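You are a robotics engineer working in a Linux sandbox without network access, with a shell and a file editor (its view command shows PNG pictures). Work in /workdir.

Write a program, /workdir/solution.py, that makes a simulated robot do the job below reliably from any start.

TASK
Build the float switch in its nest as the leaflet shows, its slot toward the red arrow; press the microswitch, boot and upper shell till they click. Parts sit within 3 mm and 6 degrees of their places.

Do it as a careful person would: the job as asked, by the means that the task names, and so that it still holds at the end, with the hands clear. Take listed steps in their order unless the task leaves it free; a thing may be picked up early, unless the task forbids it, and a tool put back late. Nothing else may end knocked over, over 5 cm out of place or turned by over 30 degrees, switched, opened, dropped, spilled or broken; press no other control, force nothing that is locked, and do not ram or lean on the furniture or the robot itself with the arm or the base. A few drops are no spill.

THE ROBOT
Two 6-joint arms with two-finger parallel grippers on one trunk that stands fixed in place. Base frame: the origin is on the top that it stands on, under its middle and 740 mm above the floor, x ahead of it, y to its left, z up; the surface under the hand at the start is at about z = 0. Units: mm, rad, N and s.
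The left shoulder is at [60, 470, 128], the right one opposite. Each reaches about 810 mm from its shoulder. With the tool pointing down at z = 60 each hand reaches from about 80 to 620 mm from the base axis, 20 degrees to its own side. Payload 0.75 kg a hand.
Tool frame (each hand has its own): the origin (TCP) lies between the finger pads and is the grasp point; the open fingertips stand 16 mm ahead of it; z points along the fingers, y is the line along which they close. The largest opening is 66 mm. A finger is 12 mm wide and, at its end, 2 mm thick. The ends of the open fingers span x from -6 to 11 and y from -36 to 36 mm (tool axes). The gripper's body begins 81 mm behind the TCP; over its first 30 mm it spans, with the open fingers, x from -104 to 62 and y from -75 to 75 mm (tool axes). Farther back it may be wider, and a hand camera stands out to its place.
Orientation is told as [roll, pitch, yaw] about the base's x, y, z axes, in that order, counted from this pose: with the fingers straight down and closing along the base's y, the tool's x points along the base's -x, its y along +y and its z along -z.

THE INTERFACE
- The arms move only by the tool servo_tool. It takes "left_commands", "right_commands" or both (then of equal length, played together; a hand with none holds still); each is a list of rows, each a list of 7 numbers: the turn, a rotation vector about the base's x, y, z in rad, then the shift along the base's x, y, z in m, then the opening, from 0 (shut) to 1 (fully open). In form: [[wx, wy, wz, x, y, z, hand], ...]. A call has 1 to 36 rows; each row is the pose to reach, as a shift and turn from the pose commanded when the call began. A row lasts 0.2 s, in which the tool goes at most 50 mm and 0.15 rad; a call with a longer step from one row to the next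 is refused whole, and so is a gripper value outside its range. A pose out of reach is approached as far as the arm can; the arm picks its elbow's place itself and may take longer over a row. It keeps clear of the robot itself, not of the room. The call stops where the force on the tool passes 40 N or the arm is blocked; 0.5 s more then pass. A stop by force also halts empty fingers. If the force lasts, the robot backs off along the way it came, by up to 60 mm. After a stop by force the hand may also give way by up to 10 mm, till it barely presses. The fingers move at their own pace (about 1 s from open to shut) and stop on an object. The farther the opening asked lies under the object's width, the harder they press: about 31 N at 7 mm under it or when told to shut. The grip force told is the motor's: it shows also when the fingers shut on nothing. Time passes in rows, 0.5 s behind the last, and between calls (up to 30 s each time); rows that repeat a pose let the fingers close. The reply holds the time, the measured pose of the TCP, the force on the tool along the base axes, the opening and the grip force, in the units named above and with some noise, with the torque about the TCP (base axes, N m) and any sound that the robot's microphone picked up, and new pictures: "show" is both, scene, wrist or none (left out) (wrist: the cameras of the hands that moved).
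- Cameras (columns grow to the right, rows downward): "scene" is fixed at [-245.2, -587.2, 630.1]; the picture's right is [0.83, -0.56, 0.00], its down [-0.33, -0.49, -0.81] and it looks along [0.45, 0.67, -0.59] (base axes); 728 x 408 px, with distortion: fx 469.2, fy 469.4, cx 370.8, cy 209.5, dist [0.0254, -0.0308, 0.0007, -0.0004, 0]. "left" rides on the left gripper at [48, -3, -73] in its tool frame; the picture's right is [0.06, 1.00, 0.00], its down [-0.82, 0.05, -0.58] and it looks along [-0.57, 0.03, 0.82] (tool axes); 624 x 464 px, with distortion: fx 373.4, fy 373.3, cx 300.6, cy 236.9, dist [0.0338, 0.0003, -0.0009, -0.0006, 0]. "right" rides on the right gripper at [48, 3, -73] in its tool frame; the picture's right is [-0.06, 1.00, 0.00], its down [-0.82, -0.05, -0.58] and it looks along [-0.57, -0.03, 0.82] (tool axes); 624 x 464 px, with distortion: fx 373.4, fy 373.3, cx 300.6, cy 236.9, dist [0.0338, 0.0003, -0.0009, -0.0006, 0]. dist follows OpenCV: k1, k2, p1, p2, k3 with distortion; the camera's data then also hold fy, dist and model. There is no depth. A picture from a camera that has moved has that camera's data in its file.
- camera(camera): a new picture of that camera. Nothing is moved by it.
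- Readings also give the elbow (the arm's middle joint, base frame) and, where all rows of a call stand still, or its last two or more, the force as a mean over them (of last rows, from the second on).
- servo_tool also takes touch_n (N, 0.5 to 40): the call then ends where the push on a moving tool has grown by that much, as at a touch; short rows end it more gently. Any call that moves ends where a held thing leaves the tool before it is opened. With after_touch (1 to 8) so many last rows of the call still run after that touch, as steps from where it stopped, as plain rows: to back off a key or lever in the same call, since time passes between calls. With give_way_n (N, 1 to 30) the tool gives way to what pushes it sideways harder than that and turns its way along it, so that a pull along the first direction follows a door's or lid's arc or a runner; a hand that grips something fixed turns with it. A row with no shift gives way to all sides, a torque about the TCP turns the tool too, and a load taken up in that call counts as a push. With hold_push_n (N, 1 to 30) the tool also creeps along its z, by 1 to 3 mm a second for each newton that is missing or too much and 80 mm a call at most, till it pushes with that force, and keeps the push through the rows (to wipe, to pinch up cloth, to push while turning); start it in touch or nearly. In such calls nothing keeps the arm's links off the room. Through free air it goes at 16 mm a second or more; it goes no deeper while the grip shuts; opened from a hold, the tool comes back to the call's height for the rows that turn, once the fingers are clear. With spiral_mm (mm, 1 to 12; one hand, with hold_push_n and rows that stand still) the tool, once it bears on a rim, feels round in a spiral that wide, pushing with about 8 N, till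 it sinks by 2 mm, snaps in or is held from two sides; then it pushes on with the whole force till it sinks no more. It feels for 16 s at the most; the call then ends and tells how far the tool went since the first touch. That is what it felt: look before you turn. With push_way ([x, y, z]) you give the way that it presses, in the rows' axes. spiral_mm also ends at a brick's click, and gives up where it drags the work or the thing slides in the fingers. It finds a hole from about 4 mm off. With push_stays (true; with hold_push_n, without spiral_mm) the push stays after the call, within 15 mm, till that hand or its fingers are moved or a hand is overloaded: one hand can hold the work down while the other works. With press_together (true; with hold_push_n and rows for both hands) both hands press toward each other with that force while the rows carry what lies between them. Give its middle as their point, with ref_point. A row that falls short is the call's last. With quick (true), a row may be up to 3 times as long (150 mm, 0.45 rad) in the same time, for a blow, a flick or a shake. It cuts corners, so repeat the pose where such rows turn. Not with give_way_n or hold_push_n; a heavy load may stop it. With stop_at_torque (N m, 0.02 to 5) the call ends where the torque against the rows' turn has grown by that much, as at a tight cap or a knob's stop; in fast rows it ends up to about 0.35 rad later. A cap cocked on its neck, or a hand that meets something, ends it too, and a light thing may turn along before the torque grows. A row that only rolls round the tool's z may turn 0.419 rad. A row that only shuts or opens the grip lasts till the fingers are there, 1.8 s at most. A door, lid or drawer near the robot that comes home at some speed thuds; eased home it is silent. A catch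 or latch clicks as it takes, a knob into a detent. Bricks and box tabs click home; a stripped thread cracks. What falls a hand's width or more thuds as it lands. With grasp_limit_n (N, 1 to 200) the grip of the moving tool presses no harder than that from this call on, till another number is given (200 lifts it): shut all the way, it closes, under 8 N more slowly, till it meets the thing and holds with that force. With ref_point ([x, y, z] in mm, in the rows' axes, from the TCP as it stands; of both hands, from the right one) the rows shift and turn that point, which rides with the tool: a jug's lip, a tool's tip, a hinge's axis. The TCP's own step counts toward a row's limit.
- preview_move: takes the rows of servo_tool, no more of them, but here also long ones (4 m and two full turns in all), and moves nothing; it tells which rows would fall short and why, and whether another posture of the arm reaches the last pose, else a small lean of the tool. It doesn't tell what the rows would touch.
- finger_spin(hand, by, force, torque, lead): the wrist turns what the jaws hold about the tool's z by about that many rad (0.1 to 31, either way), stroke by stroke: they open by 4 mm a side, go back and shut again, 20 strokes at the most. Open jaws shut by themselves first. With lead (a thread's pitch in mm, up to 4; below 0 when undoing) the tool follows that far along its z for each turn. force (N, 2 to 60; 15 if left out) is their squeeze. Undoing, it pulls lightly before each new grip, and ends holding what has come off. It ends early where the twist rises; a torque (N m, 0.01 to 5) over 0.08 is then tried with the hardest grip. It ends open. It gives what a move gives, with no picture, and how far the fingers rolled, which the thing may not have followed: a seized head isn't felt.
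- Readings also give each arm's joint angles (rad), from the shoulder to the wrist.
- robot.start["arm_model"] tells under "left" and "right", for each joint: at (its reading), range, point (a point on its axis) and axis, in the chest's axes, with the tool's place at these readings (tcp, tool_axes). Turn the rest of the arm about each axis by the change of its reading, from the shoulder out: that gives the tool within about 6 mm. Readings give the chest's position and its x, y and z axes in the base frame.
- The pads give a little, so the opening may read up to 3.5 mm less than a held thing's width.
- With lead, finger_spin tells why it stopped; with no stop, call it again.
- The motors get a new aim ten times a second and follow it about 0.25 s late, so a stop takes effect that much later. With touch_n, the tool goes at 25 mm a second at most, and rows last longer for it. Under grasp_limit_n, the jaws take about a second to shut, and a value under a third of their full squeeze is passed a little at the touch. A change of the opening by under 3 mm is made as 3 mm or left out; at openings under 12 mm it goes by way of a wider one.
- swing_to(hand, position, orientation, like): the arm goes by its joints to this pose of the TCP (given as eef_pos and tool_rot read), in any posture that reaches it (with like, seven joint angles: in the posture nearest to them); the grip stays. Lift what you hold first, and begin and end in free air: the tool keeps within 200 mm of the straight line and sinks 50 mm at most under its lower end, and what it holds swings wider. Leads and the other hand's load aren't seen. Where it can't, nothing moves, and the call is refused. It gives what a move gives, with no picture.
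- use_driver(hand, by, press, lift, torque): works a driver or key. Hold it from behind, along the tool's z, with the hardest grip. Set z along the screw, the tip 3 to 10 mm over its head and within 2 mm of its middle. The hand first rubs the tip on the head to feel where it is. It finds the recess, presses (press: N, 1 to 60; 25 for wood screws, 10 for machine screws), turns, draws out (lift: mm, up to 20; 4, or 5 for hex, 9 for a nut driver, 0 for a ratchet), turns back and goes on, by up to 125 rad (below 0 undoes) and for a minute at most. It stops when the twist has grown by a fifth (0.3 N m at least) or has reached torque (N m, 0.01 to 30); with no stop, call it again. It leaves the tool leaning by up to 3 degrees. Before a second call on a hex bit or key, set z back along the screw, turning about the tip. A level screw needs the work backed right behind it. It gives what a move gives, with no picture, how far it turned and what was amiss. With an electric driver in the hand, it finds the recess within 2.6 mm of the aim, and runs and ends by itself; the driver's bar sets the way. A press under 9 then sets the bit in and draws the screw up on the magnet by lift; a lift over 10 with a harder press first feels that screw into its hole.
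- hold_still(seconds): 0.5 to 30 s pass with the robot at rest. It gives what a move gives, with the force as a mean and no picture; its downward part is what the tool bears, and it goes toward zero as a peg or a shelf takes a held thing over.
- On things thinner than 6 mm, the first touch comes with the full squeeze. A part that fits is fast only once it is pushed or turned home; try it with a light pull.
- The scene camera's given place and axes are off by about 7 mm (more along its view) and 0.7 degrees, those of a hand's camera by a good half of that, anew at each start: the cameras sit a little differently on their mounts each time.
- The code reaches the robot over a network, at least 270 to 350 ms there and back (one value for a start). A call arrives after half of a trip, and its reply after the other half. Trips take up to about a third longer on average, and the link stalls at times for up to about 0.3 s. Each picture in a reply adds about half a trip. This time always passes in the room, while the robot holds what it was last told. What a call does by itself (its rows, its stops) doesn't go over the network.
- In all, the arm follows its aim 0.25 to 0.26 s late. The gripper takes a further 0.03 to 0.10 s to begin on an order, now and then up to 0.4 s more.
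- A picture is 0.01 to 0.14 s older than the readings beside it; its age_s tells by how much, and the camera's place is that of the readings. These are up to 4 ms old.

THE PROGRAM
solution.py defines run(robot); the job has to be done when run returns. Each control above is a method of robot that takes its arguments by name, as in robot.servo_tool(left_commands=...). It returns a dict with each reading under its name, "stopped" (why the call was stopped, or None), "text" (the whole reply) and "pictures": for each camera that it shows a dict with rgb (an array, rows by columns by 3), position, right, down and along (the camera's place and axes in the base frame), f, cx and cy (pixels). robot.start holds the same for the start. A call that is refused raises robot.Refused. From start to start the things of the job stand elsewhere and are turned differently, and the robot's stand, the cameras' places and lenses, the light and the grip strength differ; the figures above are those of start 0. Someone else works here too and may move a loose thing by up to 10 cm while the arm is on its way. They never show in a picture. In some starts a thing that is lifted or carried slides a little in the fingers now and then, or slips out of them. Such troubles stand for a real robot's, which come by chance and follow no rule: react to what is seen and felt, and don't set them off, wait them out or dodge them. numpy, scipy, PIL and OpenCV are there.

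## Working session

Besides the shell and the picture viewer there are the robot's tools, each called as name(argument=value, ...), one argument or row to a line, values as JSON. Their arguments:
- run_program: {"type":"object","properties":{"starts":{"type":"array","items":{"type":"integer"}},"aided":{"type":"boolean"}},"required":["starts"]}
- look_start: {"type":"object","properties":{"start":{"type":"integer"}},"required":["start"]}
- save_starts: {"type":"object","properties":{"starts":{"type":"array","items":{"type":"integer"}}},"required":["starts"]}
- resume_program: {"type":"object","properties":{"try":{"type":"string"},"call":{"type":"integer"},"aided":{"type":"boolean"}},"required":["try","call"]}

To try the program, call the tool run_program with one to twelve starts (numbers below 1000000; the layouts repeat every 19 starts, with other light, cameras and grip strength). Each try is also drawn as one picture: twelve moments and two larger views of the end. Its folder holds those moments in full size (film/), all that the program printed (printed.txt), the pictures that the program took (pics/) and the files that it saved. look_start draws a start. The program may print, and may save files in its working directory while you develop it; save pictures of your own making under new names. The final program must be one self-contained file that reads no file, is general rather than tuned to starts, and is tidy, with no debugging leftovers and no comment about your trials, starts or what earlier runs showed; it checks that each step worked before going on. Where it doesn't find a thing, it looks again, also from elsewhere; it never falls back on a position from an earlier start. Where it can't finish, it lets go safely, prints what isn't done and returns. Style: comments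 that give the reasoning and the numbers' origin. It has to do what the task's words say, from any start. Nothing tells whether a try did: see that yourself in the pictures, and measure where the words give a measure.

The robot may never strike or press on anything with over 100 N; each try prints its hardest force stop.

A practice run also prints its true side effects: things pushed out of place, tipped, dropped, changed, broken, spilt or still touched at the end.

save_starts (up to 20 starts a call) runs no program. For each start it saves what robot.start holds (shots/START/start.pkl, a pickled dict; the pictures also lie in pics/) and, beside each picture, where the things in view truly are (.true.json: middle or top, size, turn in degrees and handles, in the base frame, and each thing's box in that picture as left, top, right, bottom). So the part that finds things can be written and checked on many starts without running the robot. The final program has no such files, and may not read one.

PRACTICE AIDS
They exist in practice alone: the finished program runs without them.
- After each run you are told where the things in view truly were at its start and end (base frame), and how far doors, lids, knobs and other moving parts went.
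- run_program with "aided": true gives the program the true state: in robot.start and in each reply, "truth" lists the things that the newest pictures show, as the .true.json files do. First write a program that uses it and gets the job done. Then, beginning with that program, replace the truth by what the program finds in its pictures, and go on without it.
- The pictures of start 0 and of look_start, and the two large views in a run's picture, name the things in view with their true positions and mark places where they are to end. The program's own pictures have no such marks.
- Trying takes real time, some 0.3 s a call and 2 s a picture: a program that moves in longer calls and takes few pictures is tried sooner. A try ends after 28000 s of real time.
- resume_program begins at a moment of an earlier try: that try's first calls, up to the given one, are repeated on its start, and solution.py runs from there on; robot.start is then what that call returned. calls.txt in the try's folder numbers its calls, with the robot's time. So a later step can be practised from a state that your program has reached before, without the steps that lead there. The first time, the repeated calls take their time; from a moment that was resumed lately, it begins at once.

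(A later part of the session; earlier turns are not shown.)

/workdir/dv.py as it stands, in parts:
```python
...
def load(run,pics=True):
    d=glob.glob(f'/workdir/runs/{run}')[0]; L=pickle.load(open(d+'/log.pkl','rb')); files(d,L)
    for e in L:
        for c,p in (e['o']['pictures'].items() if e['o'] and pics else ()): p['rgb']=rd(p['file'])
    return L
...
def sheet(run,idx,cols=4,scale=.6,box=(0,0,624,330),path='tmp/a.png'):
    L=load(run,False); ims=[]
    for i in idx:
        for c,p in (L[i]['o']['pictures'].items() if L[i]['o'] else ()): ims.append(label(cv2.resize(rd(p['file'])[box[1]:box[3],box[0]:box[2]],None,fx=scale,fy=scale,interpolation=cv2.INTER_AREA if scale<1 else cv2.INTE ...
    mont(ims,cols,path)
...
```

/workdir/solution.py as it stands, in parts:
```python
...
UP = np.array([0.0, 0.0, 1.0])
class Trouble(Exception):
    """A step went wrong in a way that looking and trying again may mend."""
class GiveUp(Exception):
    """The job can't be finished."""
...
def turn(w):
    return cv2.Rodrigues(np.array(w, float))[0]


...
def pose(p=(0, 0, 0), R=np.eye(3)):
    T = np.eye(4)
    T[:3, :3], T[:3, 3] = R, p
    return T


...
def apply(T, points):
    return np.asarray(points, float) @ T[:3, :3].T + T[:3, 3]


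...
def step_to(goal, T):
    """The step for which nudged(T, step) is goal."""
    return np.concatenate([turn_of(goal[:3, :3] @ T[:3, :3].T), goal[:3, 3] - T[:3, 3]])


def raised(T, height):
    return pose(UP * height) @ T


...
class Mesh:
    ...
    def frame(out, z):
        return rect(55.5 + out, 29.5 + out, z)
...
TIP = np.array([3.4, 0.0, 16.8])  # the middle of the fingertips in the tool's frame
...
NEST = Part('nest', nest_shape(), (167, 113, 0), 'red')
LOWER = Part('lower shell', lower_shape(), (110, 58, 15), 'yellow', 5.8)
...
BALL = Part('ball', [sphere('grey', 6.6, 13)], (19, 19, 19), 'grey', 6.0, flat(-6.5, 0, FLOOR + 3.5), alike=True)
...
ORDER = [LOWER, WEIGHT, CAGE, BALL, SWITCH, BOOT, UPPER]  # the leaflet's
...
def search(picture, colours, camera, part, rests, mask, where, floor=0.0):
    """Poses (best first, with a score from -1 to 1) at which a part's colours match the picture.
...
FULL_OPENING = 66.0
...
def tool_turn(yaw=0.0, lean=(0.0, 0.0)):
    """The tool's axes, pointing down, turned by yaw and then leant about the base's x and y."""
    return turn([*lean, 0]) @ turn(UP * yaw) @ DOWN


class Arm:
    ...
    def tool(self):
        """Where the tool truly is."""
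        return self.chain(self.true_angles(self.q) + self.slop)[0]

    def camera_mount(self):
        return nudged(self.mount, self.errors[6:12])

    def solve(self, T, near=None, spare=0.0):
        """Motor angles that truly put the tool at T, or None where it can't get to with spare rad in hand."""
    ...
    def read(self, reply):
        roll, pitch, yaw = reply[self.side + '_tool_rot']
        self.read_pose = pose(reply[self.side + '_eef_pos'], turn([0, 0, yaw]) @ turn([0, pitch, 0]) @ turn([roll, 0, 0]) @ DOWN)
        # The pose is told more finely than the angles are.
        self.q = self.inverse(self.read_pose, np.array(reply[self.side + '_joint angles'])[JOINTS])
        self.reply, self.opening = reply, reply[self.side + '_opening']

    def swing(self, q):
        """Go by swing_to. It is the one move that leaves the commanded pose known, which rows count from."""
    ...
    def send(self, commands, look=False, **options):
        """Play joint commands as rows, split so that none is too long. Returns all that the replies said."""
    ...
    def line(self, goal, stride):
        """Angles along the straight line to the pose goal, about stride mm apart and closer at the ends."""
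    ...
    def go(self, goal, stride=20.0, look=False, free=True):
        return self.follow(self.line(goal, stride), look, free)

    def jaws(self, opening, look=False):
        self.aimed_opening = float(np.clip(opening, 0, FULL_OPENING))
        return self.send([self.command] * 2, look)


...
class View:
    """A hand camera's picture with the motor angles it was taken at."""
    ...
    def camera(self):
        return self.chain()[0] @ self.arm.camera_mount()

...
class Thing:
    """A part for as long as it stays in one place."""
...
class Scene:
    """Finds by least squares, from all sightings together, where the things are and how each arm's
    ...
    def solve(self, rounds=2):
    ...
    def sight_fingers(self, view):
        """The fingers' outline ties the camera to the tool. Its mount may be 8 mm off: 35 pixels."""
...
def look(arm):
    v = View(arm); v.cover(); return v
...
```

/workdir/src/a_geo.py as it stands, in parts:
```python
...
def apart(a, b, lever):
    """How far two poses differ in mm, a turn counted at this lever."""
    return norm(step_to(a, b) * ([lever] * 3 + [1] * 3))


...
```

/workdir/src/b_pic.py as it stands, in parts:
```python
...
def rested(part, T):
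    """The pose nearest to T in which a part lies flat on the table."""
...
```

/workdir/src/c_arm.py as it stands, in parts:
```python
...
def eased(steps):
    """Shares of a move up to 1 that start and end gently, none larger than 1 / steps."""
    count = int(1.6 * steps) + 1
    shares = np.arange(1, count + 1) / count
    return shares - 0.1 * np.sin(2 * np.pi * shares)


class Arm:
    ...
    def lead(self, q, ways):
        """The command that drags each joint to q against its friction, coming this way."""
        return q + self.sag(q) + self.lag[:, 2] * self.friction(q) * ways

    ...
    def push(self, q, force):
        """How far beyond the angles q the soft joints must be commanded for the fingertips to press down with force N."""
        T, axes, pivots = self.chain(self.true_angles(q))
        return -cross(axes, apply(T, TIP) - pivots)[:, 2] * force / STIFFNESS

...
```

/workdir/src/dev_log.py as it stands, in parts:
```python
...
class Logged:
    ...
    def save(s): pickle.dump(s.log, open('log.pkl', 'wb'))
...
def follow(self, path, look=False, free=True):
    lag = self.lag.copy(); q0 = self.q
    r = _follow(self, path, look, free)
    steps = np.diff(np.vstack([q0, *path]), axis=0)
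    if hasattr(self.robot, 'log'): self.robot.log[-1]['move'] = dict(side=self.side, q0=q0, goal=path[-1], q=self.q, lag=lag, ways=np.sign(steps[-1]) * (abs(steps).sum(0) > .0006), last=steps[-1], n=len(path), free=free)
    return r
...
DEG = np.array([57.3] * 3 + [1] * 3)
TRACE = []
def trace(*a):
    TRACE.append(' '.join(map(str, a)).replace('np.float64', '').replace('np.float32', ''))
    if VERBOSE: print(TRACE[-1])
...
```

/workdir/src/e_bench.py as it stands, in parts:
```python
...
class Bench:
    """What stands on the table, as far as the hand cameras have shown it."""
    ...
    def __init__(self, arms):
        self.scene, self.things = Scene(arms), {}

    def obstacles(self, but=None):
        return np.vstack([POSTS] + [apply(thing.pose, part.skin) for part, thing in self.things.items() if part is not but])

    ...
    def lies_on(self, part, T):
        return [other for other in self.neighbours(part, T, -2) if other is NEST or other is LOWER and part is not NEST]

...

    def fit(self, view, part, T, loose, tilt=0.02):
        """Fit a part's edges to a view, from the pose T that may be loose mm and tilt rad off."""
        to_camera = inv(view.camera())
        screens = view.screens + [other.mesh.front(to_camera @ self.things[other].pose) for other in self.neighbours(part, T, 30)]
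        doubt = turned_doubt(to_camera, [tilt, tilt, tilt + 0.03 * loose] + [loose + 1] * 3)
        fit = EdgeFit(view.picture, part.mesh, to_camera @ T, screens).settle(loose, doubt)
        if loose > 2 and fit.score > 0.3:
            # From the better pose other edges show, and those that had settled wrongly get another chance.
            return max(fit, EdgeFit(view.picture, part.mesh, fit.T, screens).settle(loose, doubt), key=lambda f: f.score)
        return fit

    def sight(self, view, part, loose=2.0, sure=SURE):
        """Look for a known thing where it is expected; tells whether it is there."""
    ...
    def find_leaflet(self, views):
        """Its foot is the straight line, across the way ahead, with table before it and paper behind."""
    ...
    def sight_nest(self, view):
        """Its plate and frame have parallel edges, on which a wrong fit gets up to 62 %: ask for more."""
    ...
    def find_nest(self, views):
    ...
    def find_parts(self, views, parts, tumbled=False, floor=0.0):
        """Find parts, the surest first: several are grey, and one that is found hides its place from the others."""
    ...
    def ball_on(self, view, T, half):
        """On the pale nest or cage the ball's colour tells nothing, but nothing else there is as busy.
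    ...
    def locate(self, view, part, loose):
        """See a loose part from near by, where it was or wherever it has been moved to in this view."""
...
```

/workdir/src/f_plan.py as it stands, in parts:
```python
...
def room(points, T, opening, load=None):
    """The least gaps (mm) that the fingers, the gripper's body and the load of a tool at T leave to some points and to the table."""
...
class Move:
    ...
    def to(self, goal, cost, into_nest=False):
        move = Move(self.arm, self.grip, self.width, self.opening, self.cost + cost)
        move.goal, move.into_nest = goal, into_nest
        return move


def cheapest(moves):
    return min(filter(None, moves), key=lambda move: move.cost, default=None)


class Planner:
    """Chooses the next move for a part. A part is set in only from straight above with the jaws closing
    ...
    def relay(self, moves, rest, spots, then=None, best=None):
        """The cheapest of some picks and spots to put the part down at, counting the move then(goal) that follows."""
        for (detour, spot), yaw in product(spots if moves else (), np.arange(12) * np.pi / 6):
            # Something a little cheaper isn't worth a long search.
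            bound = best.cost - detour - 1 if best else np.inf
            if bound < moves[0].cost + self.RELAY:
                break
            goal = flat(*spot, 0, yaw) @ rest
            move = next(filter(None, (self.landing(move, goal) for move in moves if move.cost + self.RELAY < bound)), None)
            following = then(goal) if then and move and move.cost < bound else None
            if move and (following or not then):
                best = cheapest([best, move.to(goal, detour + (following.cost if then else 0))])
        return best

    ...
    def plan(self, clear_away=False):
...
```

```bash
cd /workdir && python - <<'EOF'
s=open('src/f_plan.py').read()
s=s.replace('''        for (detour, spot), yaw in product(spots if moves else (), np.arange(12) * np.pi / 6):
            # Something a little cheaper isn't worth a long search.
            bound = best.cost - detour - 1 if best else np.inf
            if bound < moves[0].cost + self.RELAY:
                break
''','''        found = 0
        for (detour, spot), yaw in product(spots if moves else (), np.arange(12) * np.pi / 6):
            # Something a little cheaper isn't worth a long search.
            bound = best.cost - detour - 1 - 0.3 * found if best else np.inf
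            if bound < moves[0].cost + self.RELAY:
                break
''').replace('''                best = cheapest([best, move.to(goal, detour + (following.cost if then else 0))])
''','''                best, found = cheapest([best, move.to(goal, detour + (following.cost if then else 0))]), found + 1
''')
open('src/f_plan.py','w').write(s)
EOF
cat > src/g_hand.py <<'EOF'


# ---------------------------------------------------------------- what a hand does

class Hand(Arm):
    """An arm with its camera and jaws. It nears everything in steps and corrects each by what it sees."""

    bench = None

    def tip_height(self, T):
        return apply(T, TIP)[2]

    def travel(self, goal, look=True):
        """Go to a pose over all that stands on the table, no higher than leaves 10 mm of room."""
        points = self.bench.obstacles(self.load and self.load.part)
        opening = max(self.opening, self.aimed_opening)
        for height, farthest in product((55, 80, 120, 170), (999, 330)):
            # Farther out, a hand that turns would sweep the leaflet.
            start, end = (pose((min(farthest - T[0, 3], 0), 0, max(height - self.tip_height(T), 0))) @ T for T in (self.tool(), goal))
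            if self.solve(start, self.q + self.errors[:6], -0.012) is None or self.solve(end) is None:
                continue
            up, over = self.line(start, 20), self.solve(end)
            shares = eased(max(abs(over - up[-1]).max() / 0.16, norm(end[:3, 3] - start[:3, 3]) / 35))
            across = [up[-1] + (over - up[-1]) * share for share in shares]
            if all(min(room(points, self.tool(q), opening, self.load)) > 10 for q in across[1:-1]):
                return self.follow(up + across + (self.line(goal, 15, over) if apart(goal, end, 100) > 1 else []), look)
        raise Trouble(f'the {self.side} hand has no free way there')

    def station(self, y, pitch=0.0):
        """A pose high over the table: the wrist 250 mm ahead and y mm out to its own side, the hand pitched back by pitch degrees."""
        R = tool_turn(0, (0, np.radians(pitch)))
        return pose((250, self.sign * y, 480) + 200 * R[:, 2], R)

    def park(self):
        if apart(self.tool(), self.station(360), 100) > 40:
            self.travel(self.station(360), look=False)

    def view_from(self, point, distance, turns):
        """Look at a point with the first of some tool turns that the arm can take up; None if it can't with any."""
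        for R in turns:
            # The middle of what the fingers leave free of the picture lies 16 degrees off the tool's axis.
            T = pose(point - R @ (self.camera_mount()[:3, 3] + distance * np.array([-0.28, 0, 0.96])), R)
            if self.solve(T, spare=0.5 * Planner.SPARE + 0.02) is not None and min(room(self.bench.obstacles(), T, FULL_OPENING)) > 25:
                self.travel(T)
                return View(self)
        return None

    def take_in(self, view):
        """Bring what was sighted in a view to bear on where the hand, its load and the things are."""
        mount = self.camera_mount()
        self.bench.scene.solve()
        self.slop = view.slop if view.settled else self.slop
        if self.load:
            self.load.pose = self.camera_mount() @ inv(mount) @ self.load.pose

    def see_part(self, part, loose):
        view = View(self)
        if not self.bench.locate(view, part, loose):
            return False
        self.take_in(view)
        return True

    def see_work(self, loose):
        """See the load and the nest with what is in it."""
        view = View(self)
        if self.load and not (self.holds() and self.bench.see_load(view)):
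            raise Trouble(f'the {self.load.part.name} is not in the hand as it was')
        seen = [self.bench.sight(view, part, loose) for part in (NEST, LOWER) if part in self.bench.built]
        self.take_in(view)
        return view if any(seen) else None

    def holds(self):
        """The pads give by up to 3.5 mm."""
        return -4.5 < self.opening - self.move.width < 2

    # ------------------------------------------------------------ taking

    def pick(self, part, move):
        things, self.move, self.aimed_opening = self.bench.things, move, move.opening
        planned = things[part].pose

        def grip(back):
            return things[part].pose @ move.grip @ pose(-UP * back)
        self.travel(grip(Planner.BACK))
        for back, loose in ((22, 9), (7, 2), (0, 2)):
            if not self.see_part(part, loose):
                if loose > 2:
                    self.bench.lose(part)
                raise Trouble(f'the {part.name} is not to be seen where it was')
            if apart(things[part].pose, planned, 40) > 16:
                raise Trouble(f'the {part.name} lies elsewhere than was thought')
            trace('   off', step_to(grip(0), self.tool()) * DEG)
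            self.go(grip(back), 8, look=back > 0)
        trace('   grip', step_to(grip(0), self.tool()) * DEG)
        # The jaws centre and square it, but along them it stays where it lay.
        held = inv(move.grip)
        held = pose((apply(inv(self.tool()) @ things[part].pose, part.middle) - apply(held, part.middle)) * [1, 0, 1]) @ held
        self.jaws(move.width - 9)
        trace('   closed', self.opening, move.width, self.reply[self.side + '_grip_force'])
        if not self.holds():
            raise Trouble(f'the jaws have not got the {part.name}')
        self.load = Thing(part, held)
        self.go(raised(self.tool(), 30), 8, look=True)
        self.see_load()

    def see_load(self):
        if not (self.holds() and self.bench.see_load(View(self))):
            raise Trouble(f'the {self.load.part.name} is not in the hand as it was')

    # ------------------------------------------------------------ putting down

    def bringing(self, goal):
        """The tool's pose that has the load at goal."""
        return goal @ inv(self.load.pose)

    def lean_on(self, q, forces):
        """Aim past the angles q so that the fingertips press down with these forces (N) in turn."""
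        down = np.sign(self.push(q, 1)) * (abs(self.push(q, 1)) > 1e-4)
        return self.send([self.lead(q, down) + self.push(q, force) for force in forces])

    def relax(self):
        self.send([self.lead(self.q, 0)] * 2)

    def let_go(self, play):
        """Open by play mm, draw the fingers out, and look."""
        part, T = self.load.part, self.tool() @ self.load.pose
        self.load = None
        self.jaws(self.move.width + play)
        self.go(self.tool() @ pose(-UP * 35), 8, look=True)
        return part, T

    def put_down(self, goal):
        part = self.load.part
        self.travel(raised(self.bringing(goal), 20))
        self.see_load()
        self.go(raised(self.bringing(goal), 3), 6)
        # Away from the nest the table's height is sure to 3 mm only: go on till the hand stays behind.
        for depth in (2, 4, 6):
            self.go(raised(self.bringing(goal), -depth), 2, free=False)
            trace('   down', depth, step_to(self.tool(), self.bringing(goal)) * DEG, self.reply[self.side + '_force'])
            if self.tip_height(self.tool()) > self.tip_height(self.bringing(goal)) - depth + 1.2:
                break
        self.relax()
        _, T = self.let_go(10)
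        self.bench.things[part] = Thing(part, rested(part, T) if part is not BALL else pose(goal[:3, 3]))
        if not self.see_part(part, 4):
            self.bench.lose(part)

    def set_in(self, place):
        part, things = self.load.part, self.bench.things
        # The cage leaves no room for the fingers beside the ball: they stop 1 mm over its sides, and the ball drops in.
        short = 17 + 1 - 3.5 - BALL.grip if part is BALL else 0

        def goal(height):
            return raised(self.bringing(things[NEST if part is LOWER else LOWER].pose @ place), height)

        def miss(height):
            return step_to(self.tool(), goal(height))
        self.travel(goal(40))
        if not self.see_work(6):
            raise Trouble('the nest is not to be seen from over it')
        # At 26 mm it clears the parts beside it, at 13 the lower shell's lip and at 8 the ribs and the nest's frame.
        for height, tolerance in ((26, 1.5), (13, 0.9), (8, 0.6)):
            for _ in range(4):
                self.go(goal(max(height, short)), 5, look=True)
                self.see_work(2)
                trace('   hover', height, miss(max(height, short)) * DEG)
                if norm(miss(height)[3:5]) + part.reach * abs(miss(height)[2]) < tolerance:
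                    break
        if part is not BALL:
            self.go(goal(0), 2, free=False)
            trace('   down', miss(0) * DEG, self.reply[self.side + '_force'])
            q = self.solve(goal(0), self.q + self.errors[:6], -0.02)
            for force in (4, 10, 16, 22, 28) if part.clicks else (4,):
                said = self.lean_on(q, (force - 3, force, force))
                trace('   press', force, miss(0) * DEG, self.reply[self.side + '_force'], said[said.find('sound') - 20:][:80] if 'sound' in said else '', 'click' in said)
                if 'click' in said or norm(self.reply[self.side + '_force']) > 32:
                    break
            self.relax()
            trace('   relaxed', miss(0) * DEG, self.reply[self.side + '_force'])
        self.let_go(7)
        things[part] = Thing(part, things[NEST if part is LOWER else LOWER].pose @ place)
        view = self.see_work(2)
        if view and part is not BALL:
            fit = self.bench.fit(view, part, things[part].pose, 2)
            trace('   seat', round(fit.score, 2), round(fit.share, 2), step_to(view.camera() @ fit.T, things[part].pose) * DEG)
        elif view:
            trace('   seat', self.bench.ball_on(view, things[part].pose, (7, 3))[0])
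        self.bench.built.append(part)
EOF
cat > src/h_job.py <<'EOF'


# ---------------------------------------------------------------- the job

class Job:
    def __init__(self, robot):
        self.hands = [Hand(robot, side) for side in ('left', 'right')]
        self.bench = Bench(self.hands)
        for hand in self.hands:
            hand.bench = self.bench

    def survey(self):
        """Pictures of the whole table, each hand of its half."""
        views = []
        for hand in self.hands:
            for y, pitches in ((260, (-8, 4, 16, 28)), (90, (28, 16, 4, -8))):
                for pitch in pitches:
                    if hand.solve(hand.station(y, pitch)) is not None:
                        hand.travel(hand.station(y, pitch))
                        views.append(View(hand))
            hand.park()
        return views

    def calibrate(self):
        """Each camera sees its own fingers, and then the nest from many sides: that tells how the arm's readings are off."""
        bench = self.bench
        for hand in self.hands:
            hand.swing(hand.solve(hand.station(360)))
        for hand in self.hands:
            for opening in (30, FULL_OPENING):
                hand.jaws(opening, look=True)
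                bench.scene.sight_fingers(View(hand))
                bench.scene.solve()
        mark('survey')
        views = self.survey()
        bench.find_leaflet(views)
        bench.find_nest(views)
        if NEST not in bench.things:
            raise GiveUp('the nest is not to be seen')
        bench.find_leaflet(views)
        mark('nest')
        for hand in self.hands:
            for yaw, roll, pitch, distance in ((0, 0, 0, 230), (50, 0, 20, 200), (100, 15, 0, 200), (100, 0, 0, 170),
                                               (0, 0, -20, 200), (-50, 0, 0, 170)):
                turns = [tool_turn(-hand.sign * np.radians(yaw), np.radians([-hand.sign * (roll + more), pitch])) for more in (0, 10, 20, 30)]
                view = hand.view_from(bench.things[NEST].pose[:3, 3], distance, turns)
                if view and bench.sight_nest(view):
                    views.append(view)
            hand.park()
        bench.find_leaflet(views)
        bench.find_parts(views, ORDER)
        bench.scene.lasting = len(bench.scene.sightings)

    def find(self, part):
        views = self.survey()
        self.bench.find_parts(views, [part], tumbled=True)
        if part not in self.bench.things:
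            raise Trouble(f'the {part.name} is not to be seen')

    def shift(self, part, clear_away):
        """One move of a part, into the nest or on the way there."""
        if part not in self.bench.things:
            self.find(part)
        move = Planner(self.bench, self.hands, part).plan(clear_away)
        if not move:
            raise GiveUp(f'no hand can take the {part.name}')
        hand = move.arm
        trace('MOVE', part.name, hand.side, 'into nest' if move.into_nest else move.goal[:3, 3], 'tilt', round(np.degrees(np.arccos(min(1, -(self.bench.things[part].pose @ move.grip)[2, 2])))), 'cost', round(move.cost, 1), 'at', self.bench.things[part].pose[:3, 3])
        for other in self.hands:
            if other is not hand:
                other.park()
        mark('pick ' + part.name)
        hand.pick(part, move)
        mark(('in ' if move.into_nest else 'put ') + part.name)
        if move.into_nest:
            hand.set_in(move.goal)
        else:
            hand.put_down(move.goal)

    def recover(self):
        for hand in self.hands:
            if hand.load:
                raise GiveUp('load')
            if hand.tip_height(hand.tool()) < 50:
                hand.jaws(hand.move.opening)
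                hand.go(hand.tool() @ pose(-UP * 40), 8)

    def build(self):
        bench = self.bench
        for part in ORDER:
            for _ in range(8):
                in_the_way = [other for other in ORDER if other not in bench.built and other is not part and other in bench.things
                              and bench.lies_on(other, bench.things[other].pose)]
                try:
                    self.shift(in_the_way[0] if in_the_way else part, bool(in_the_way))
                except Trouble as trouble:
                    print(f'Trying again: {trouble}.')
                    trace('TROUBLE', trouble)
                    self.recover()
                if part in bench.built:
                    break
            else:
                raise GiveUp(f'the {part.name} would not go in')


def run(robot):
    job = Job(robot)
    try:
        job.calibrate()
        job.build()
        print('The float switch is built.')
    except GiveUp as reason:
        print(f'Not done: {reason}.')
    for hand in job.hands:
        hand.park()
EOF
python - <<'EOF'
s=open('/workdir/src/e_bench.py').read()
s=s.replace("self.scene, self.things = Scene(arms), {}","self.scene, self.things, self.built = Scene(arms), {}, [NEST]")
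s=s.replace('''    def fit(self, view''','''    def lose(self, part):
        self.things.pop(part, None)

    def fit(self, view''',1)
open('/workdir/src/e_bench.py','w').write(s)
s=open('/workdir/src/dev_log.py').read()
s=s.replace('''    TRACE.append(' '.join(map(str, a))''','''    TRACE.append((f'{len(LOG[0].log) - 1:4d} ' if LOG else '') + ' '.join(str(np.array(x)) if isinstance(x, list) and x and isinstance(x[0], float) else str(x) for x in a)''')
s+='''LOG = []
def mark(tag):
    if LOG: LOG[0].tag = tag
'''
open('/workdir/src/dev_log.py','w').write(s)
EOF
cat > src/dev_run.py <<'EOF'
_run = run
def run(robot):
    robot = Logged(robot); LOG.append(robot); t0 = time.process_time()
    try: _run(robot)
    except Exception: traceback.print_exc(limit=-3); trace(traceback.format_exc())
    trace('END cpu', round(time.process_time() - t0), 'clock', robot.last['clock'], 'pics', sum(len(e['o']['pictures']) for e in robot.log if e['o']))
    robot.save(); open('trace.txt', 'w').write('\n'.join(TRACE) + '\n'); print(TRACE[-1])
EOF
cat > mk.sh <<'EOF'
#!/bin/sh
cd /workdir && cat src/[a-h]_*.py src/dev_log.py src/dev_run.py "$@" > solution.py && python -m py_compile solution.py
EOF
chmod +x mk.sh && ./mk.sh; python -m pyflakes solution.py 2>&1 | head
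```

```text
python3.13: No module named pyflakes
```

```bash
cd /workdir && python - <<'EOF'
s=open('src/g_hand.py').read()
s=s.replace('''        self.load = Thing(part, held)
''','''        self.load = Thing(part, held)
        self.bench.lose(part)
''')
open('src/g_hand.py','w').write(s)
EOF
./mk.sh
```

```text
(no output)
```

run_program(
  starts=[2,16,0,9],
  aided=true,
)

```text
start 2: the program ran to its end; ended at 196 s after 47 calls; force stops 0; side effects: fs lower is still touched; picture: runs/009_start2/film.png
truly, at the start (base frame, mm): lower float shell middle [163.0, 131.0, 8.0], turned 163.0 degrees; ballast weight middle [331.0, 133.0, 12.0], turned 69.0 degrees; ball cage middle [384.0, -2.0, 11.0], turned 170.0 degrees; steel ball middle [387.0, 108.0, 10.0], turned 152.0 degrees; microswitch middle [203.0, -174.0, 6.0], turned -58.0 degrees; cable boot middle [334.0, -78.0, 11.0], turned 28.0 degrees; upper float shell middle [151.0, -15.0, 16.0], turned 141.0 degrees; float switch leaflet middle [597.0, 36.0, 133.0], turned -97.0 degrees
truly, at the end (base frame, mm): lower float shell middle [241.0, 362.0, 265.0], turned 0.0 degrees; ballast weight middle [331.0, 133.0, 12.0], turned 69.0 degrees; ball cage middle [384.0, -2.0, 11.0], turned 170.0 degrees; steel ball middle [387.0, 108.0, 10.0], turned 152.0 degrees; microswitch middle [203.0, -174.0, 6.0], turned -58.0 degrees; cable boot middle [334.0, -78.0, 11.0], turned 28.0 degrees; upper float shell middle [151.0, -15.0, 16.0], turned 141.0 degrees
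Trying again: the nest is not to be seen from over it.
Not done: load.
  47 END cpu 80 clock 196.1 pics 40

start 16: the program ran to its end; ended at 224 s after 58 calls; force stops 0; side effects: fs lower is still touched; picture: runs/009_start16/film.png
truly, at the start (base frame, mm): lower float shell middle [250.0, 221.0, 8.0], turned -29.0 degrees; ballast weight middle [276.0, 306.0, 12.0], turned -81.0 degrees; ball cage middle [197.0, 18.0, 11.0], turned 86.0 degrees; steel ball middle [292.0, 197.0, 22.0], turned 171.0 degrees; microswitch middle [311.0, -116.0, 6.0], turned -88.0 degrees; cable boot middle [297.0, -308.0, 11.0], turned -102.0 degrees; upper float shell middle [202.0, -93.0, 16.0], turned 150.0 degrees; float switch leaflet middle [453.0, 147.0, 133.0], turned -91.0 degrees
truly, at the end (base frame, mm): lower float shell middle [245.0, 359.0, 265.0], turned 0.0 degrees; ballast weight middle [276.0, 306.0, 12.0], turned -81.0 degrees; ball cage middle [197.0, 18.0, 11.0], turned 86.0 degrees; steel ball middle [207.0, 150.0, 10.0], turned 171.0 degrees; microswitch middle [311.0, -116.0, 6.0], turned -88.0 degrees; cable boot middle [297.0, -308.0, 11.0], turned -102.0 degrees; upper float shell middle [202.0, -93.0, 16.0], turned 150.0 degrees; float switch leaflet middle [453.0, 147.0, 133.0], turned -91.0 degrees
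Trying again: the nest is not to be seen from over it.
Not done: load.
  58 END cpu 87 clock 223.6 pics 44

start 0: the program ran to its end; ended at 255 s after 66 calls; force stops 0; side effects: fs lower is still touched; picture: runs/009_start0/film.png
truly, at the start (base frame, mm): lower float shell middle [295.0, 298.0, 8.0], turned 148.0 degrees; ballast weight middle [144.0, 75.0, 12.0], turned -133.0 degrees; ball cage middle [314.0, 195.0, 11.0], turned 143.0 degrees; steel ball middle [375.0, 87.0, 10.0], turned 2.0 degrees; microswitch middle [116.0, -96.0, 6.0], turned -163.0 degrees; cable boot middle [152.0, -3.0, 11.0], turned -58.0 degrees; upper float shell middle [128.0, -251.0, 16.0], turned -153.0 degrees; float switch leaflet middle [545.0, 31.0, 133.0], turned -92.0 degrees
truly, at the end (base frame, mm): lower float shell middle [247.0, 359.0, 267.0], turned 0.0 degrees; ballast weight middle [144.0, 75.0, 12.0], turned -133.0 degrees; ball cage middle [314.0, 195.0, 11.0], turned 143.0 degrees; steel ball middle [375.0, 87.0, 10.0], turned 2.0 degrees; microswitch middle [116.0, -96.0, 6.0], turned -163.0 degrees; cable boot middle [152.0, -3.0, 11.0], turned -58.0 degrees; upper float shell middle [128.0, -251.0, 16.0], turned -153.0 degrees
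Trying again: the lower shell is not to be seen where it was.
Trying again: the nest is not to be seen from over it.
Not done: load.
  66 END cpu 69 clock 255.2 pics 55

start 9: the program ran to its end; ended at 960 s after 236 calls; force stops 0; side effects: none; picture: runs/009_start9/film.png
truly, at the start (base frame, mm): lower float shell middle [145.0, 45.0, 8.0], turned -118.0 degrees; ballast weight middle [376.0, 31.0, 12.0], turned -86.0 degrees; ball cage middle [214.0, 262.0, 11.0], turned 88.0 degrees; steel ball middle [300.0, 192.0, 10.0], turned -111.0 degrees; microswitch middle [346.0, 191.0, 6.0], turned 77.0 degrees; cable boot middle [99.0, -68.0, 11.0], turned 42.0 degrees; upper float shell middle [184.0, -235.0, 16.0], turned 151.0 degrees; float switch leaflet middle [587.0, -62.0, 133.0], turned -96.0 degrees
truly, at the end (base frame, mm): lower float shell middle [290.0, 20.0, 16.0], turned -90.0 degrees; ballast weight middle [290.0, 59.0, 24.0], turned -90.0 degrees; ball cage middle [214.0, 262.0, 11.0], turned 88.0 degrees; steel ball middle [300.0, 192.0, 10.0], turned -111.0 degrees; microswitch middle [346.0, 191.0, 6.0], turned 77.0 degrees; cable boot middle [99.0, -68.0, 11.0], turned 42.0 degrees; upper float shell middle [184.0, -235.0, 16.0], turned 151.0 degrees
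Trying again: the cage is not to be seen where it was.
Trying again: the cage is not to be seen where it was.
Trying again: the cage is not to be seen where it was.
Trying again: the cage is not to be seen where it was.
Trying again: the cage is not to be seen where it was.
Trying again: the cage is not to be seen where it was.
Trying again: the cage is not to be seen where it was.
Trying again: the cage is not to be seen where it was.
Not done: the cage would not go in.
 236 END cpu 326 clock 959.8 pics 184
```

```bash
cd /workdir && for k in 2 16 0; do echo == $k; cat runs/009_start$k/trace.txt | cut -c1-150 | grep -v "sight nest" | tail -45; done; echo == 9; cat runs/009_start9/trace.txt | cut -c1-150 | sed -n '18,130p'
```

```text
== 2
  38   found weight 0.84 0.86 [336.4 129.5   0. ] [0. 0. 1.] [0.4] [('microswitch', 0.28)]
  38   found cage 0.69 0.73 [391.5  -2.8   0. ] [0. 0. 1.] [0.7] [('microswitch', 0.46)]
  38   found microswitch 0.67 0.85 [ 219.6 -180.3    6. ] [-1.  0.  0.] [0.5] [('weight', 0.29)]
  38   found lower shell 0.61 0.82 [170.1 128.7   0. ] [0. 0. 1.] [0.2] []
  38   found upper shell 0.55 0.97 [158.4 -16.1   0. ] [0. 0. 1.] [] []
  38   found boot 0.5 0.75 [331.8 -83.3   0. ] [0. 0. 1.] [] []
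  38   found ball 0.92 [392.8 105.4   0. ]
  38 MOVE lower shell left into nest tilt 0 cost 1.9 at [169.7 128.4  -0. ]
  40     locate lower shell 0.79 0.84 [ 0.3  0.1  0.1  0.1  0.7 -0.2]
  40    off [ -0.1  -0.2   0.1   1.1   0.4 -49.4]
  41     locate lower shell 0.76 0.86 [ 0.1 -0.1 -0.   0.3 -0.5 -0.3]
  41    off [  0.1  -0.2  -0.2   1.3   0.4 -21.4]
  42     locate lower shell 0.73 0.88 [ 0.1  0.1  0.  -0.3  0.  -0.1]
  42    off [ 0.2  0.  -0.2 -1.  -0.1 -5.6]
  43    grip [-0.3 -0.1  0.1  0.4 -1.4  1.2]
  44    closed 56.9 58.0 30.1
  45     load 0.73 0.83 [-0.2  0.2  0.1 -0.1  0.   0.3]
  46     load 0.72 0.83 [-0.1  0.2  0.1 -0.   0.   0.3]
  46 TROUBLE the nest is not to be seen from over it
  47 END cpu 80 clock 196.1 pics 40
== 16
  36   found weight 0.81 0.84 [282.6 303.    0. ] [0. 0. 1.] [0.4] [('microswitch', 0.41)]
  36   found cage 0.72 0.8 [198.1  18.    0. ] [0. 0. 1.] [0.7] [('weight', 0.44)]
  36   found microswitch 0.65 0.83 [ 309.4 -105.4    6. ] [-1.  0.  0.] [0.4] [('weight', 0.28)]
  36   found boot 0.62 0.82 [ 298.2 -298.2    0. ] [0. 0. 1.] [] []
  36   found lower shell 0.59 0.77 [252.9 220.7   0. ] [0. 0. 1.] [0.1] []
  36   found upper shell 0.59 0.97 [204.4 -89.6   0. ] [0. 0. 1.] [] [('lower shell', 0.1)]
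  36   found ball 0.88 [293.8 195.9  14.8]
  36 MOVE ball left [210.  150.   -0.1] tilt 0 cost 5.5 at [293.8 195.9  14.8]
  38     ball 0.92 [ 3.8  0.5 -0.1]
  38    off [  0.1   0.   -0.1   3.3   0.5 -50.6]
  39     ball 0.93 [-0.6 -0.6  0. ]
  39    off [  0.1   0.   -0.1  -1.3  -0.7 -23.4]
  40     ball 0.93 [ 0.  0. -0.]
  40    off [-0.1 -0.   0.2 -1.5  1.7 -6.9]
  41    grip [-0.   0.1  0.   0.  -0.3  0.3]
  42    closed 17.2 19.0 23.8
  46    down 2 [-0.6 -0.2  0.1  0.7 -0.7  2.3] [-0.4  1.2  6.8]
  49     ball 0.9 [-0.4 -0.6  0.1]
  49 MOVE lower shell left into nest tilt 0 cost 0.0 at [251.4 220.9   0. ]
  51     locate lower shell 0.77 0.87 [ 0.  -0.  -0.3  0.7 -0.1 -0.5]
  51    off [  0.2   0.1  -0.2  -1.    1.1 -51.1]
  52     locate lower shell 0.74 0.89 [ 0.   0.1  0.   0.2 -0.1 -0.1]
  52    off [ -0.3  -0.2  -0.   -0.8  -1.3 -22.2]
  53     locate lower shell 0.72 0.89 [-0.1 -0.1  0.1  0.2 -0.5 -0.3]
  53    off [-0.   0.2 -0.2  0.3 -0.3 -7.9]
  54    grip [ 0.1 -0.2  0.   0.6 -1.4 -1. ]
  55    closed 56.8 58.0 33.1
  56     load 0.73 0.86 [-0.1 -0.   0.1  0.3  0.   0.2]
  57     load 0.67 0.85 [-0.  -0.   0.1  0.3  0.   0.2]
  57 TROUBLE the nest is not to be seen from over it
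  58 END cpu 87 clock 223.6 pics 44
== 0
  38   found weight 0.84 0.86 [144.3  73.8   0. ] [0. 0. 1.] [0.5] [('cage', 0.07)]
  38   found cage 0.69 0.77 [314.8 194.8   0. ] [0. 0. 1.] [0.7] [('weight', 0.47)]
  38   found microswitch 0.69 0.85 [127.8 -96.2   6. ] [-1.  0.  0.] [0.4] [('weight', 0.33)]
  38   found lower shell 0.63 0.84 [294.2 298.8   0. ] [0. 0. 1.] [0.1] []
  38   found boot 0.58 0.7 [149.1   4.    0. ] [0. 0. 1.] [] []
  38   found upper shell 0.55 1.0 [ 130.9 -250.3    0. ] [0. 0. 1.] [] [('lower shell', 0.12)]
  38   found ball 0.94 [376.  87.   0.]
  38 MOVE lower shell left into nest tilt 0 cost 3.0 at [294.  298.1   0. ]
  39     locate lower shell 0.04 0.88 [ 0.2 -0.1 -1.6 -4.3 -9.  -1.4]
  39     instead (0.25, 0.82, array([ -0. ,  -0.1,   1.5, -80.2, -24.6,  -0. ]))
  39 TROUBLE the lower shell is not to be seen where it was
  57   found lower shell 0.51 0.74 [211.5 271.2   0. ] [0. 0. 1.] [] []
  57 MOVE lower shell left into nest tilt 0 cost 2.0 at [213.6 271.4  -0. ]
  59     locate lower shell 0.75 0.87 [ 0.1  0.1  0.1  1.   0.2 -0.1]
  59    off [ -0.2  -0.4   0.1   1.4  -0.5 -48.9]
  60     locate lower shell 0.73 0.88 [ 0.1  0.  -0.   0.1 -0.1 -0.1]
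  60    off [ -0.1  -0.1  -0.2   0.7  -1.5 -22.1]
  61     locate lower shell 0.72 0.89 [ 0.  -0.   0.1  0.3 -0.2 -0.4]
  61    off [ 0.1 -0.   0.2  0.6  0.4 -7.1]
  62    grip [ 0.   0.1 -0.1 -0.4 -0.8  0.6]
  63    closed 56.8 58.0 30.8
  64     load 0.68 0.86 [ 0.2 -0.1  0.1 -0.  -0.   0.5]
  65     load 0.71 0.86 [ 0.1 -0.1  0.1  0.2  0.   0.5]
  65 TROUBLE the nest is not to be seen from over it
  66 END cpu 69 clock 255.2 pics 55
== 9
  35     sight nest 0.86 0.66 [-0.   0.  -0.  -0.2  0.4 -0. ]
  36     sight nest 0.81 0.82 [-0.2 -0.1 -0.2  0.5  0.  -0.2]
  37     sight nest 0.83 0.66 [ 0.   0.2  0.   0.1 -0.2  0. ]
  38   found weight 0.82 0.85 [380.6  29.6   0. ] [0. 0. 1.] [0.5] [('microswitch', 0.25)]
  38   found cage 0.79 0.83 [220.2 261.    0. ] [0. 0. 1.] [0.1] [('weight', 0.48)]
  38   found microswitch 0.66 0.83 [341.2 186.1   6. ] [-1.  0.  0.] [0.2] [('weight', 0.26)]
  38   found upper shell 0.63 0.94 [ 188.3 -236.5    0. ] [0. 0. 1.] [] [('lower shell', 0.14)]
  38   found boot 0.57 0.79 [ 95.4 -75.2   0. ] [0. 0. 1.] [] []
  38   found lower shell 0.56 0.76 [149.4  43.7   0. ] [0. 0. 1.] [0.1] []
  38   found ball 0.87 [304.1 189.8   0. ]
  38 MOVE lower shell left [150. 150.   0.] tilt 22 cost 12.2 at [149.8  43.8   0. ]
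  39     locate lower shell 0.78 0.84 [ 0.2 -0.1  0.  -0.2 -0.3 -0.6]
  39    off [  0.1  -0.    0.2  -8.1 -16.2 -46.6]
  40     locate lower shell 0.77 0.85 [-0.  -0.   0.  -0.1  0.1 -0.3]
  40    off [ -0.3  -0.    0.2  -2.2  -7.1 -20.2]
  41     locate lower shell 0.73 0.84 [-0.1 -0.1 -0.1  0.1 -0.1 -0.1]
  41    off [-0.4 -0.   0.1 -1.8 -4.7 -5.6]
  42    grip [-0.1 -0.2  0.2  1.3 -0.5 -0.7]
  43    closed 56.8 58.0 32.4
  44     load 0.74 0.84 [ 0.2 -0.  -0.  -0.2  0.   0.2]
  45     load 0.8 0.84 [ 0.2  0.  -0.  -0.2  0.   0.2]
  47    down 2 [-0.2 -0.1  0.1 -0.5 -0.2 -0.2] [-0.6  2.5  2.8]
  50     locate lower shell 0.8 0.85 [-0.   0.1 -0.2  0.   0.  -0. ]
  50 MOVE lower shell left into nest tilt 0 cost 3.6 at [149.6 149.7  -0. ]
  52     locate lower shell 0.73 1.0 [ 0.   0.   0.   0.   0.2 -0.2]
  52    off [  0.2  -0.2  -0.2   0.6   0.9 -49.3]
  53     locate lower shell 0.71 1.0 [-0.  -0.   0.1 -0.1 -0.3 -0.2]
  53    off [  0.1   0.1   0.1  -0.8  -0.9 -22.7]
  54     locate lower shell 0.69 1.0 [ 0.1  0.1  0.   0.2 -0.  -0.2]
  54    off [ 0.1 -0.   0.1 -0.6 -0.1 -7.3]
  55    grip [ 0.  -0.   0.1  0.2  0.7 -0.7]
  56    closed 56.8 58.0 32.7
  57     load 0.68 0.97 [ 0.1  0.   0.2 -0.1 -0.  -0.1]
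  58     load 0.71 0.97 [ 0.2  0.1  0.2 -0.  -0.  -0.1]
  58     sight nest 0.66 0.19 [-0.   0.2  0.   0.2  0.1 -0.3]
  59     load 0.71 0.97 [ 0.2  0.1  0.2 -0.  -0.  -0.1]
  59     sight nest 0.71 0.23 [-0.  -0.  -0.   0.1  0.  -0.2]
  59    hover 26 [ 0.  -0.1  0.1  0.9 -0.1 -0. ]
  60     load 0.69 0.97 [ 0.1  0.1  0.2  0.  -0.  -0.1]
  60     sight nest 0.74 0.28 [ 0.   0.1  0.   0.   0.1 -0. ]
  60    hover 13 [ 0.   0.2  0.1 -0.9  1.1  0.8]
  61     load 0.69 0.97 [ 0.1  0.1  0.2 -0.  -0.  -0.1]
  61     sight nest 0.77 0.27 [-0.   0.1 -0.   0.3  0.  -0.1]
  61    hover 13 [-0.  -0.1 -0.   0.6 -0.4 -0.3]
  62     load 0.71 0.97 [ 0.1  0.1  0.2 -0.  -0.  -0.1]
  62     sight nest 0.75 0.3 [ 0.1  0.   0.   0.1  0.1 -0.1]
  62    hover 8 [-0.1 -0.   0.  -0.3 -0.1  0.3]
  63    down [ 0.   0.   0.  -0.8 -0.2  0.3] [-6.  10.5 -2.5]
  64    press 4 [ 0.   0.  -0.1 -0.5 -0.7 -0.2] [ 1.8 -4.5 12.4]  False
  65    relaxed [ 0.   0.  -0.1 -0.5 -0.8 -0.2] [-1.5  3.2 -0.3]
  67     sight nest 0.82 0.45 [ 0.1  0.1  0.   0.  -0.1 -0.1]
  67    seat 0.74 1.0 [ 0.   0.  -0.  -0.4 -0.6 -0.3]
  67 MOVE weight left into nest tilt 0 cost 0.0 at [380.6  28.3  -0.1]
  68     locate weight 0.72 1.0 [ 0.2  0.2 -0.   0.2  0.7  0.3]
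  68    off [  0.    0.    0.1   0.7   0.2 -51. ]
  69     locate weight 0.68 1.0 [-0.  -0.9  0.2 -0.2 -0.   1.3]
  69     instead (0.64, 0.68, array([-0. , -0. , -3.9, -2.1,  2.9, -0. ]))
  69    off [ -0.    0.   -0.   -0.7  -0.3 -20.4]
  70     locate weight 0.66 1.0 [ 0.2  0.1 -0.   0.1 -0.2 -0.1]
  70     instead (0.6, 0.66, array([-0. ,  0. , -4. , -1.9,  3.8, -0. ]))
  70    off [ 0.2  0.1 -0.1  0.5  0.9 -5.9]
  71    grip [-0.1 -0.1 -0.1 -0.4 -1.6 -1. ]
  72    closed 35.3 36.0 28.3
  73     load 0.79 0.66 [-0.1 -0.3  0.1 -0.1  0.   0.1]
  74     load 0.79 0.67 [ 0.1 -0.6  0.1  0.   0.  -0.2]
  74     sight nest 0.79 0.47 [-0.   0.2  0.   0.   0.1  0.1]
  74     sight lower shell 0.72 0.65 [ 0.  -0.1 -0.  -0.4 -0.4 -0. ]
  75     load 0.79 0.66 [ 0.  -0.5  0.1  0.1  0.1 -0.3]
  75     sight nest 0.77 0.46 [-0.1  0.1  0.   0.2 -0.2 -0. ]
  75     sight lower shell 0.72 0.68 [-0.  -0.  -0.   0.2 -0.2 -0.1]
  75    hover 26 [-0.2 -0.   0.1  0.  -1.1  0.5]
  76     load 0.81 0.67 [ 0.1 -0.4  0.1  0.   0.  -0. ]
  76     sight nest 0.73 0.47 [ 0.   0.1  0.   0.1 -0.1  0.1]
  76     sight lower shell 0.74 0.7 [ 0.1  0.1  0.   0.1 -0.1  0.1]
  76    hover 13 [ 0.3  0.2  0.1 -1.   0.8  0. ]
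  77     load 0.77 0.67 [-0.  -0.5 -0.   0.1 -0.  -0.2]
  77     sight nest 0.73 0.46 [-0.   0.1 -0.  -0.   0.2  0. ]
  77     sight lower shell 0.72 0.7 [-0.   0.1 -0.  -0.   0.1 -0.1]
  77    hover 13 [-0.5 -0.1 -0.3  0.7 -0.4  0.4]
  78     load 0.78 0.67 [ 0.  -0.6  0.  -0.   0.  -0.1]
  78     sight nest 0.73 0.46 [-0.   0.1  0.1  0.  -0.3 -0.1]
  78     sight lower shell 0.73 0.71 [-0.   0.1  0.1  0.  -0.3 -0.1]
  78    hover 8 [-0.1  0.1 -0.  -0.8  0.2  0. ]
  79     load 0.8 0.66 [-0.  -0.1  0.1  0.1  0.   0. ]
  79     sight nest 0.73 0.46 [-0.1  0.1  0.1 -0.1 -0.3  0. ]
  79     sight lower shell 0.72 0.71 [-0.   0.   0.1 -0.1 -0.3 -0. ]
  79    hover 8 [ 0.6  0.1  0.1 -0.6  0.   0.1]
  80     load 0.77 0.67 [-0.1  2.3  0.   1.7 -0.3 -1.2]
  80     sight nest 0.73 0.46 [ 0.   0.1 -0.  -0.1 -0.1  0. ]
  80     sight lower shell 0.73 0.7 [ 0.1  0.  -0.  -0.2 -0.1  0.1]
  80    hover 8 [ 2.4  0.   0.1 -0.6  1.2  0.5]
  81     load 0.76 0.66 [ 0.1  2.5  0.   1.9 -0.3 -1.4]
  81     sight nest 0.72 0.44 [ 0.   0.   0.1  0.1 -0.1 -0.2]
  81     sight lower shell 0.73 0.7 [ 0.1  0.   0.1  0.1 -0.1 -0.2]
  81    hover 8 [ 0.2  0.2  0.1 -0.  -0.2 -0.2]
  82    down [ 0.1 -0.3 -0.1  0.8  0.7  5.9] [ 3.7 -2.4  9.4]
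  83    press 4 [ 0.  -0.2 -0.1  0.9  1.   5.9] [ 1.1  1.4 18.5]  False
  84    relaxed [ 0.1 -0.2 -0.3  0.8  1.   5.7] [ 0.4  0.9 -1.3]
  86     sight nest 0.82 0.52 [ 0.  -0.   0.  -0.1  0.2  0.1]
  86     sight lower shell 0.78 0.89 [0.1 0.  0.1 0.1 1.2 0. ]
  86    seat 0.76 0.83 [-0.2  0.2 -0.3  0.4  1.3  0.7]
  86 MOVE cage left into nest tilt 0 cost 0.0 at [219.9 260.7  -0. ]
  88     locate cage 0.59 1.0 [-3.  -1.7 -0.1 -0.4 -0.3  0.4]
  88     instead (0.59, 0.64, array([-0. ,  0.1,  1.6, -2. ,  0.6,  0. ]))
  88 TROUBLE the cage is not to be seen where it was
 106   found cage 0.86 0.89 [219.  260.6  22. ] [ 0.  0. -1.] [0.7] []
 106 MOVE cage left [249.5 245.5  19.5] tilt 40 cost 10.0 at [218.4 260.2  22. ]
 107     locate cage 0.58 1.0 [ 0.2  0.   0.1 -0.3 -1.2  4.2]
 107     instead None
 107 TROUBLE the cage is not to be seen where it was
 127   found cage 0.86 0.88 [218.8 260.5  22. ] [ 0.  0. -1.] [0.8] []
 127 MOVE cage left [249.5 245.5  19.5] tilt 40 cost 9.9 at [218.7 260.2  22. ]
 128     locate cage 0.61 1.0 [-0.8  0.2 -0.1  0.2  0.3 -1. ]
```

```bash
cd /workdir && python - <<'EOF'
from dv import *
sheet('009_start9',[58,62,67,79,80,81,86,88],cols=3,scale=.85,box=(0,0,624,400),path='tmp/a.png')
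sheet('009_start2',[45,46],cols=2,scale=1,box=(0,0,624,464),path='tmp/b.png')
L=load('009_start9',False)
for i in (63,64,82,83): print(L[i]['o']['text'][:900]); print()
EOF
```

```text
clock: 236.7
left_eef_pos: [293.1, 40.0, 30.2]
left_tool_rot: [0.022, 0.04, -1.63]
left_force: [-6.0, 10.5, -2.5]
left_torque: [-0.26, -0.04, -0.02]
left_opening: 56.8
left_grip_force: 32.9
left_joint angles: [1.091, 0.59, 0.0, 1.372, -0.044, 1.203, -0.525]
left_elbow: [159.9, 277.8, 344.1]
right_eef_pos: [243.1, -356.4, 282.0]
right_tool_rot: [0.036, 0.028, 0.01]
right_force: [-0.8, 0.5, -0.8]
right_torque: [-0.03, 0.0, -0.03]
right_opening: 65.9
right_grip_force: 0.1
right_joint angles: [0.513, -0.452, 0.0, 1.829, 0.047, 1.772, 0.511]
right_elbow: [-7.9, -507.9, 424.1]
left joints allow a turn about the tool's z of: [2.443, -3.491]
chest position: [-0.2, 0.1, 127.9]
chest axes: [[1.0, 0.0, 0.0], [0.0, 1.0, 0.0], [0.0, 0.0, 1.0]]

clock: 238.2
left_eef_pos: [293.4, 39.5, 29.7]
left_tool_rot: [0.022, 0.04, -1.632]
left_force: [1.8, -4.5, 12.4]
left_torque: [0.18, 0.17, -0.02]
left_opening: 56.8
left_grip_force: 32.7
left_joint angles: [1.091, 0.593, 0.0, 1.368, -0.044, 1.204, -0.525]
left_elbow: [159.9, 277.8, 344.1]
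right_eef_pos: [243.1, -356.4, 282.0]
right_tool_rot: [0.036, 0.028, 0.01]
right_force: [0.4, 0.2, 0.3]
right_torque: [0.01, 0.0, 0.0]
right_opening: 65.9
right_grip_force: 0.2
right_joint angles: [0.513, -0.452, 0.0, 1.829, 0.047, 1.772, 0.511]
right_elbow: [-7.9, -507.9, 424.1]
left joints allow a turn about the tool's z of: [2.443, -3.491]
chest position: [-0.2, 0.1, 127.9]
chest axes: [[1.0, 0.0, 0.0001], [0.0, 1.0, 0.0], [-0.0001, 0.0, 1.0]]

clock: 282.8
left_eef_pos: [294.3, 59.9, 46.6]
left_tool_rot: [0.026, 0.002, -1.637]
left_force: [3.7, -2.4, 9.4]
left_torque: [0.4, 0.37, -0.03]
left_opening: 35.3
left_grip_force: 28.2
left_joint angles: [1.061, 0.49, 0.0, 1.485, -0.024, 1.154, -0.567]
left_elbow: [155.0, 301.1, 365.0]
right_eef_pos: [243.0, -356.4, 282.1]
right_tool_rot: [0.036, 0.028, 0.01]
right_force: [-0.1, -0.5, 0.3]
right_torque: [-0.01, 0.01, 0.0]
right_opening: 65.9
right_grip_force: 0.2
right_joint angles: [0.513, -0.452, 0.0, 1.829, 0.047, 1.772, 0.511]
right_elbow: [-7.9, -507.9, 424.1]
left joints allow a turn about the tool's z of: [2.443, -3.491]
chest position: [-0.2, 0.1, 127.9]
chest axes: [[1.0, 0.0, 0.0001], [0.0, 1.0, 0.0], [-0.0001, 0.0, 1.0]]

clock: 284.2
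left_eef_pos: [294.4, 60.2, 46.5]
left_tool_rot: [0.024, 0.0, -1.637]
left_force: [1.1, 1.4, 18.5]
left_torque: [0.3, 0.19, 0.03]
left_opening: 35.3
left_grip_force: 28.5
left_joint angles: [1.059, 0.49, 0.0, 1.487, -0.023, 1.154, -0.569]
left_elbow: [155.0, 301.1, 365.0]
right_eef_pos: [243.0, -356.4, 282.1]
right_tool_rot: [0.036, 0.028, 0.01]
right_force: [0.3, 1.1, 1.0]
right_torque: [0.01, 0.03, -0.04]
right_opening: 65.9
right_grip_force: 0.0
right_joint angles: [0.513, -0.452, 0.0, 1.829, 0.047, 1.772, 0.511]
right_elbow: [-7.9, -507.9, 424.1]
left joints allow a turn about the tool's z of: [2.443, -3.491]
chest position: [-0.2, 0.1, 127.9]
chest axes: [[1.0, 0.0, 0.0002], [0.0, 1.0, 0.0], [-0.0002, 0.0, 1.0]]
```

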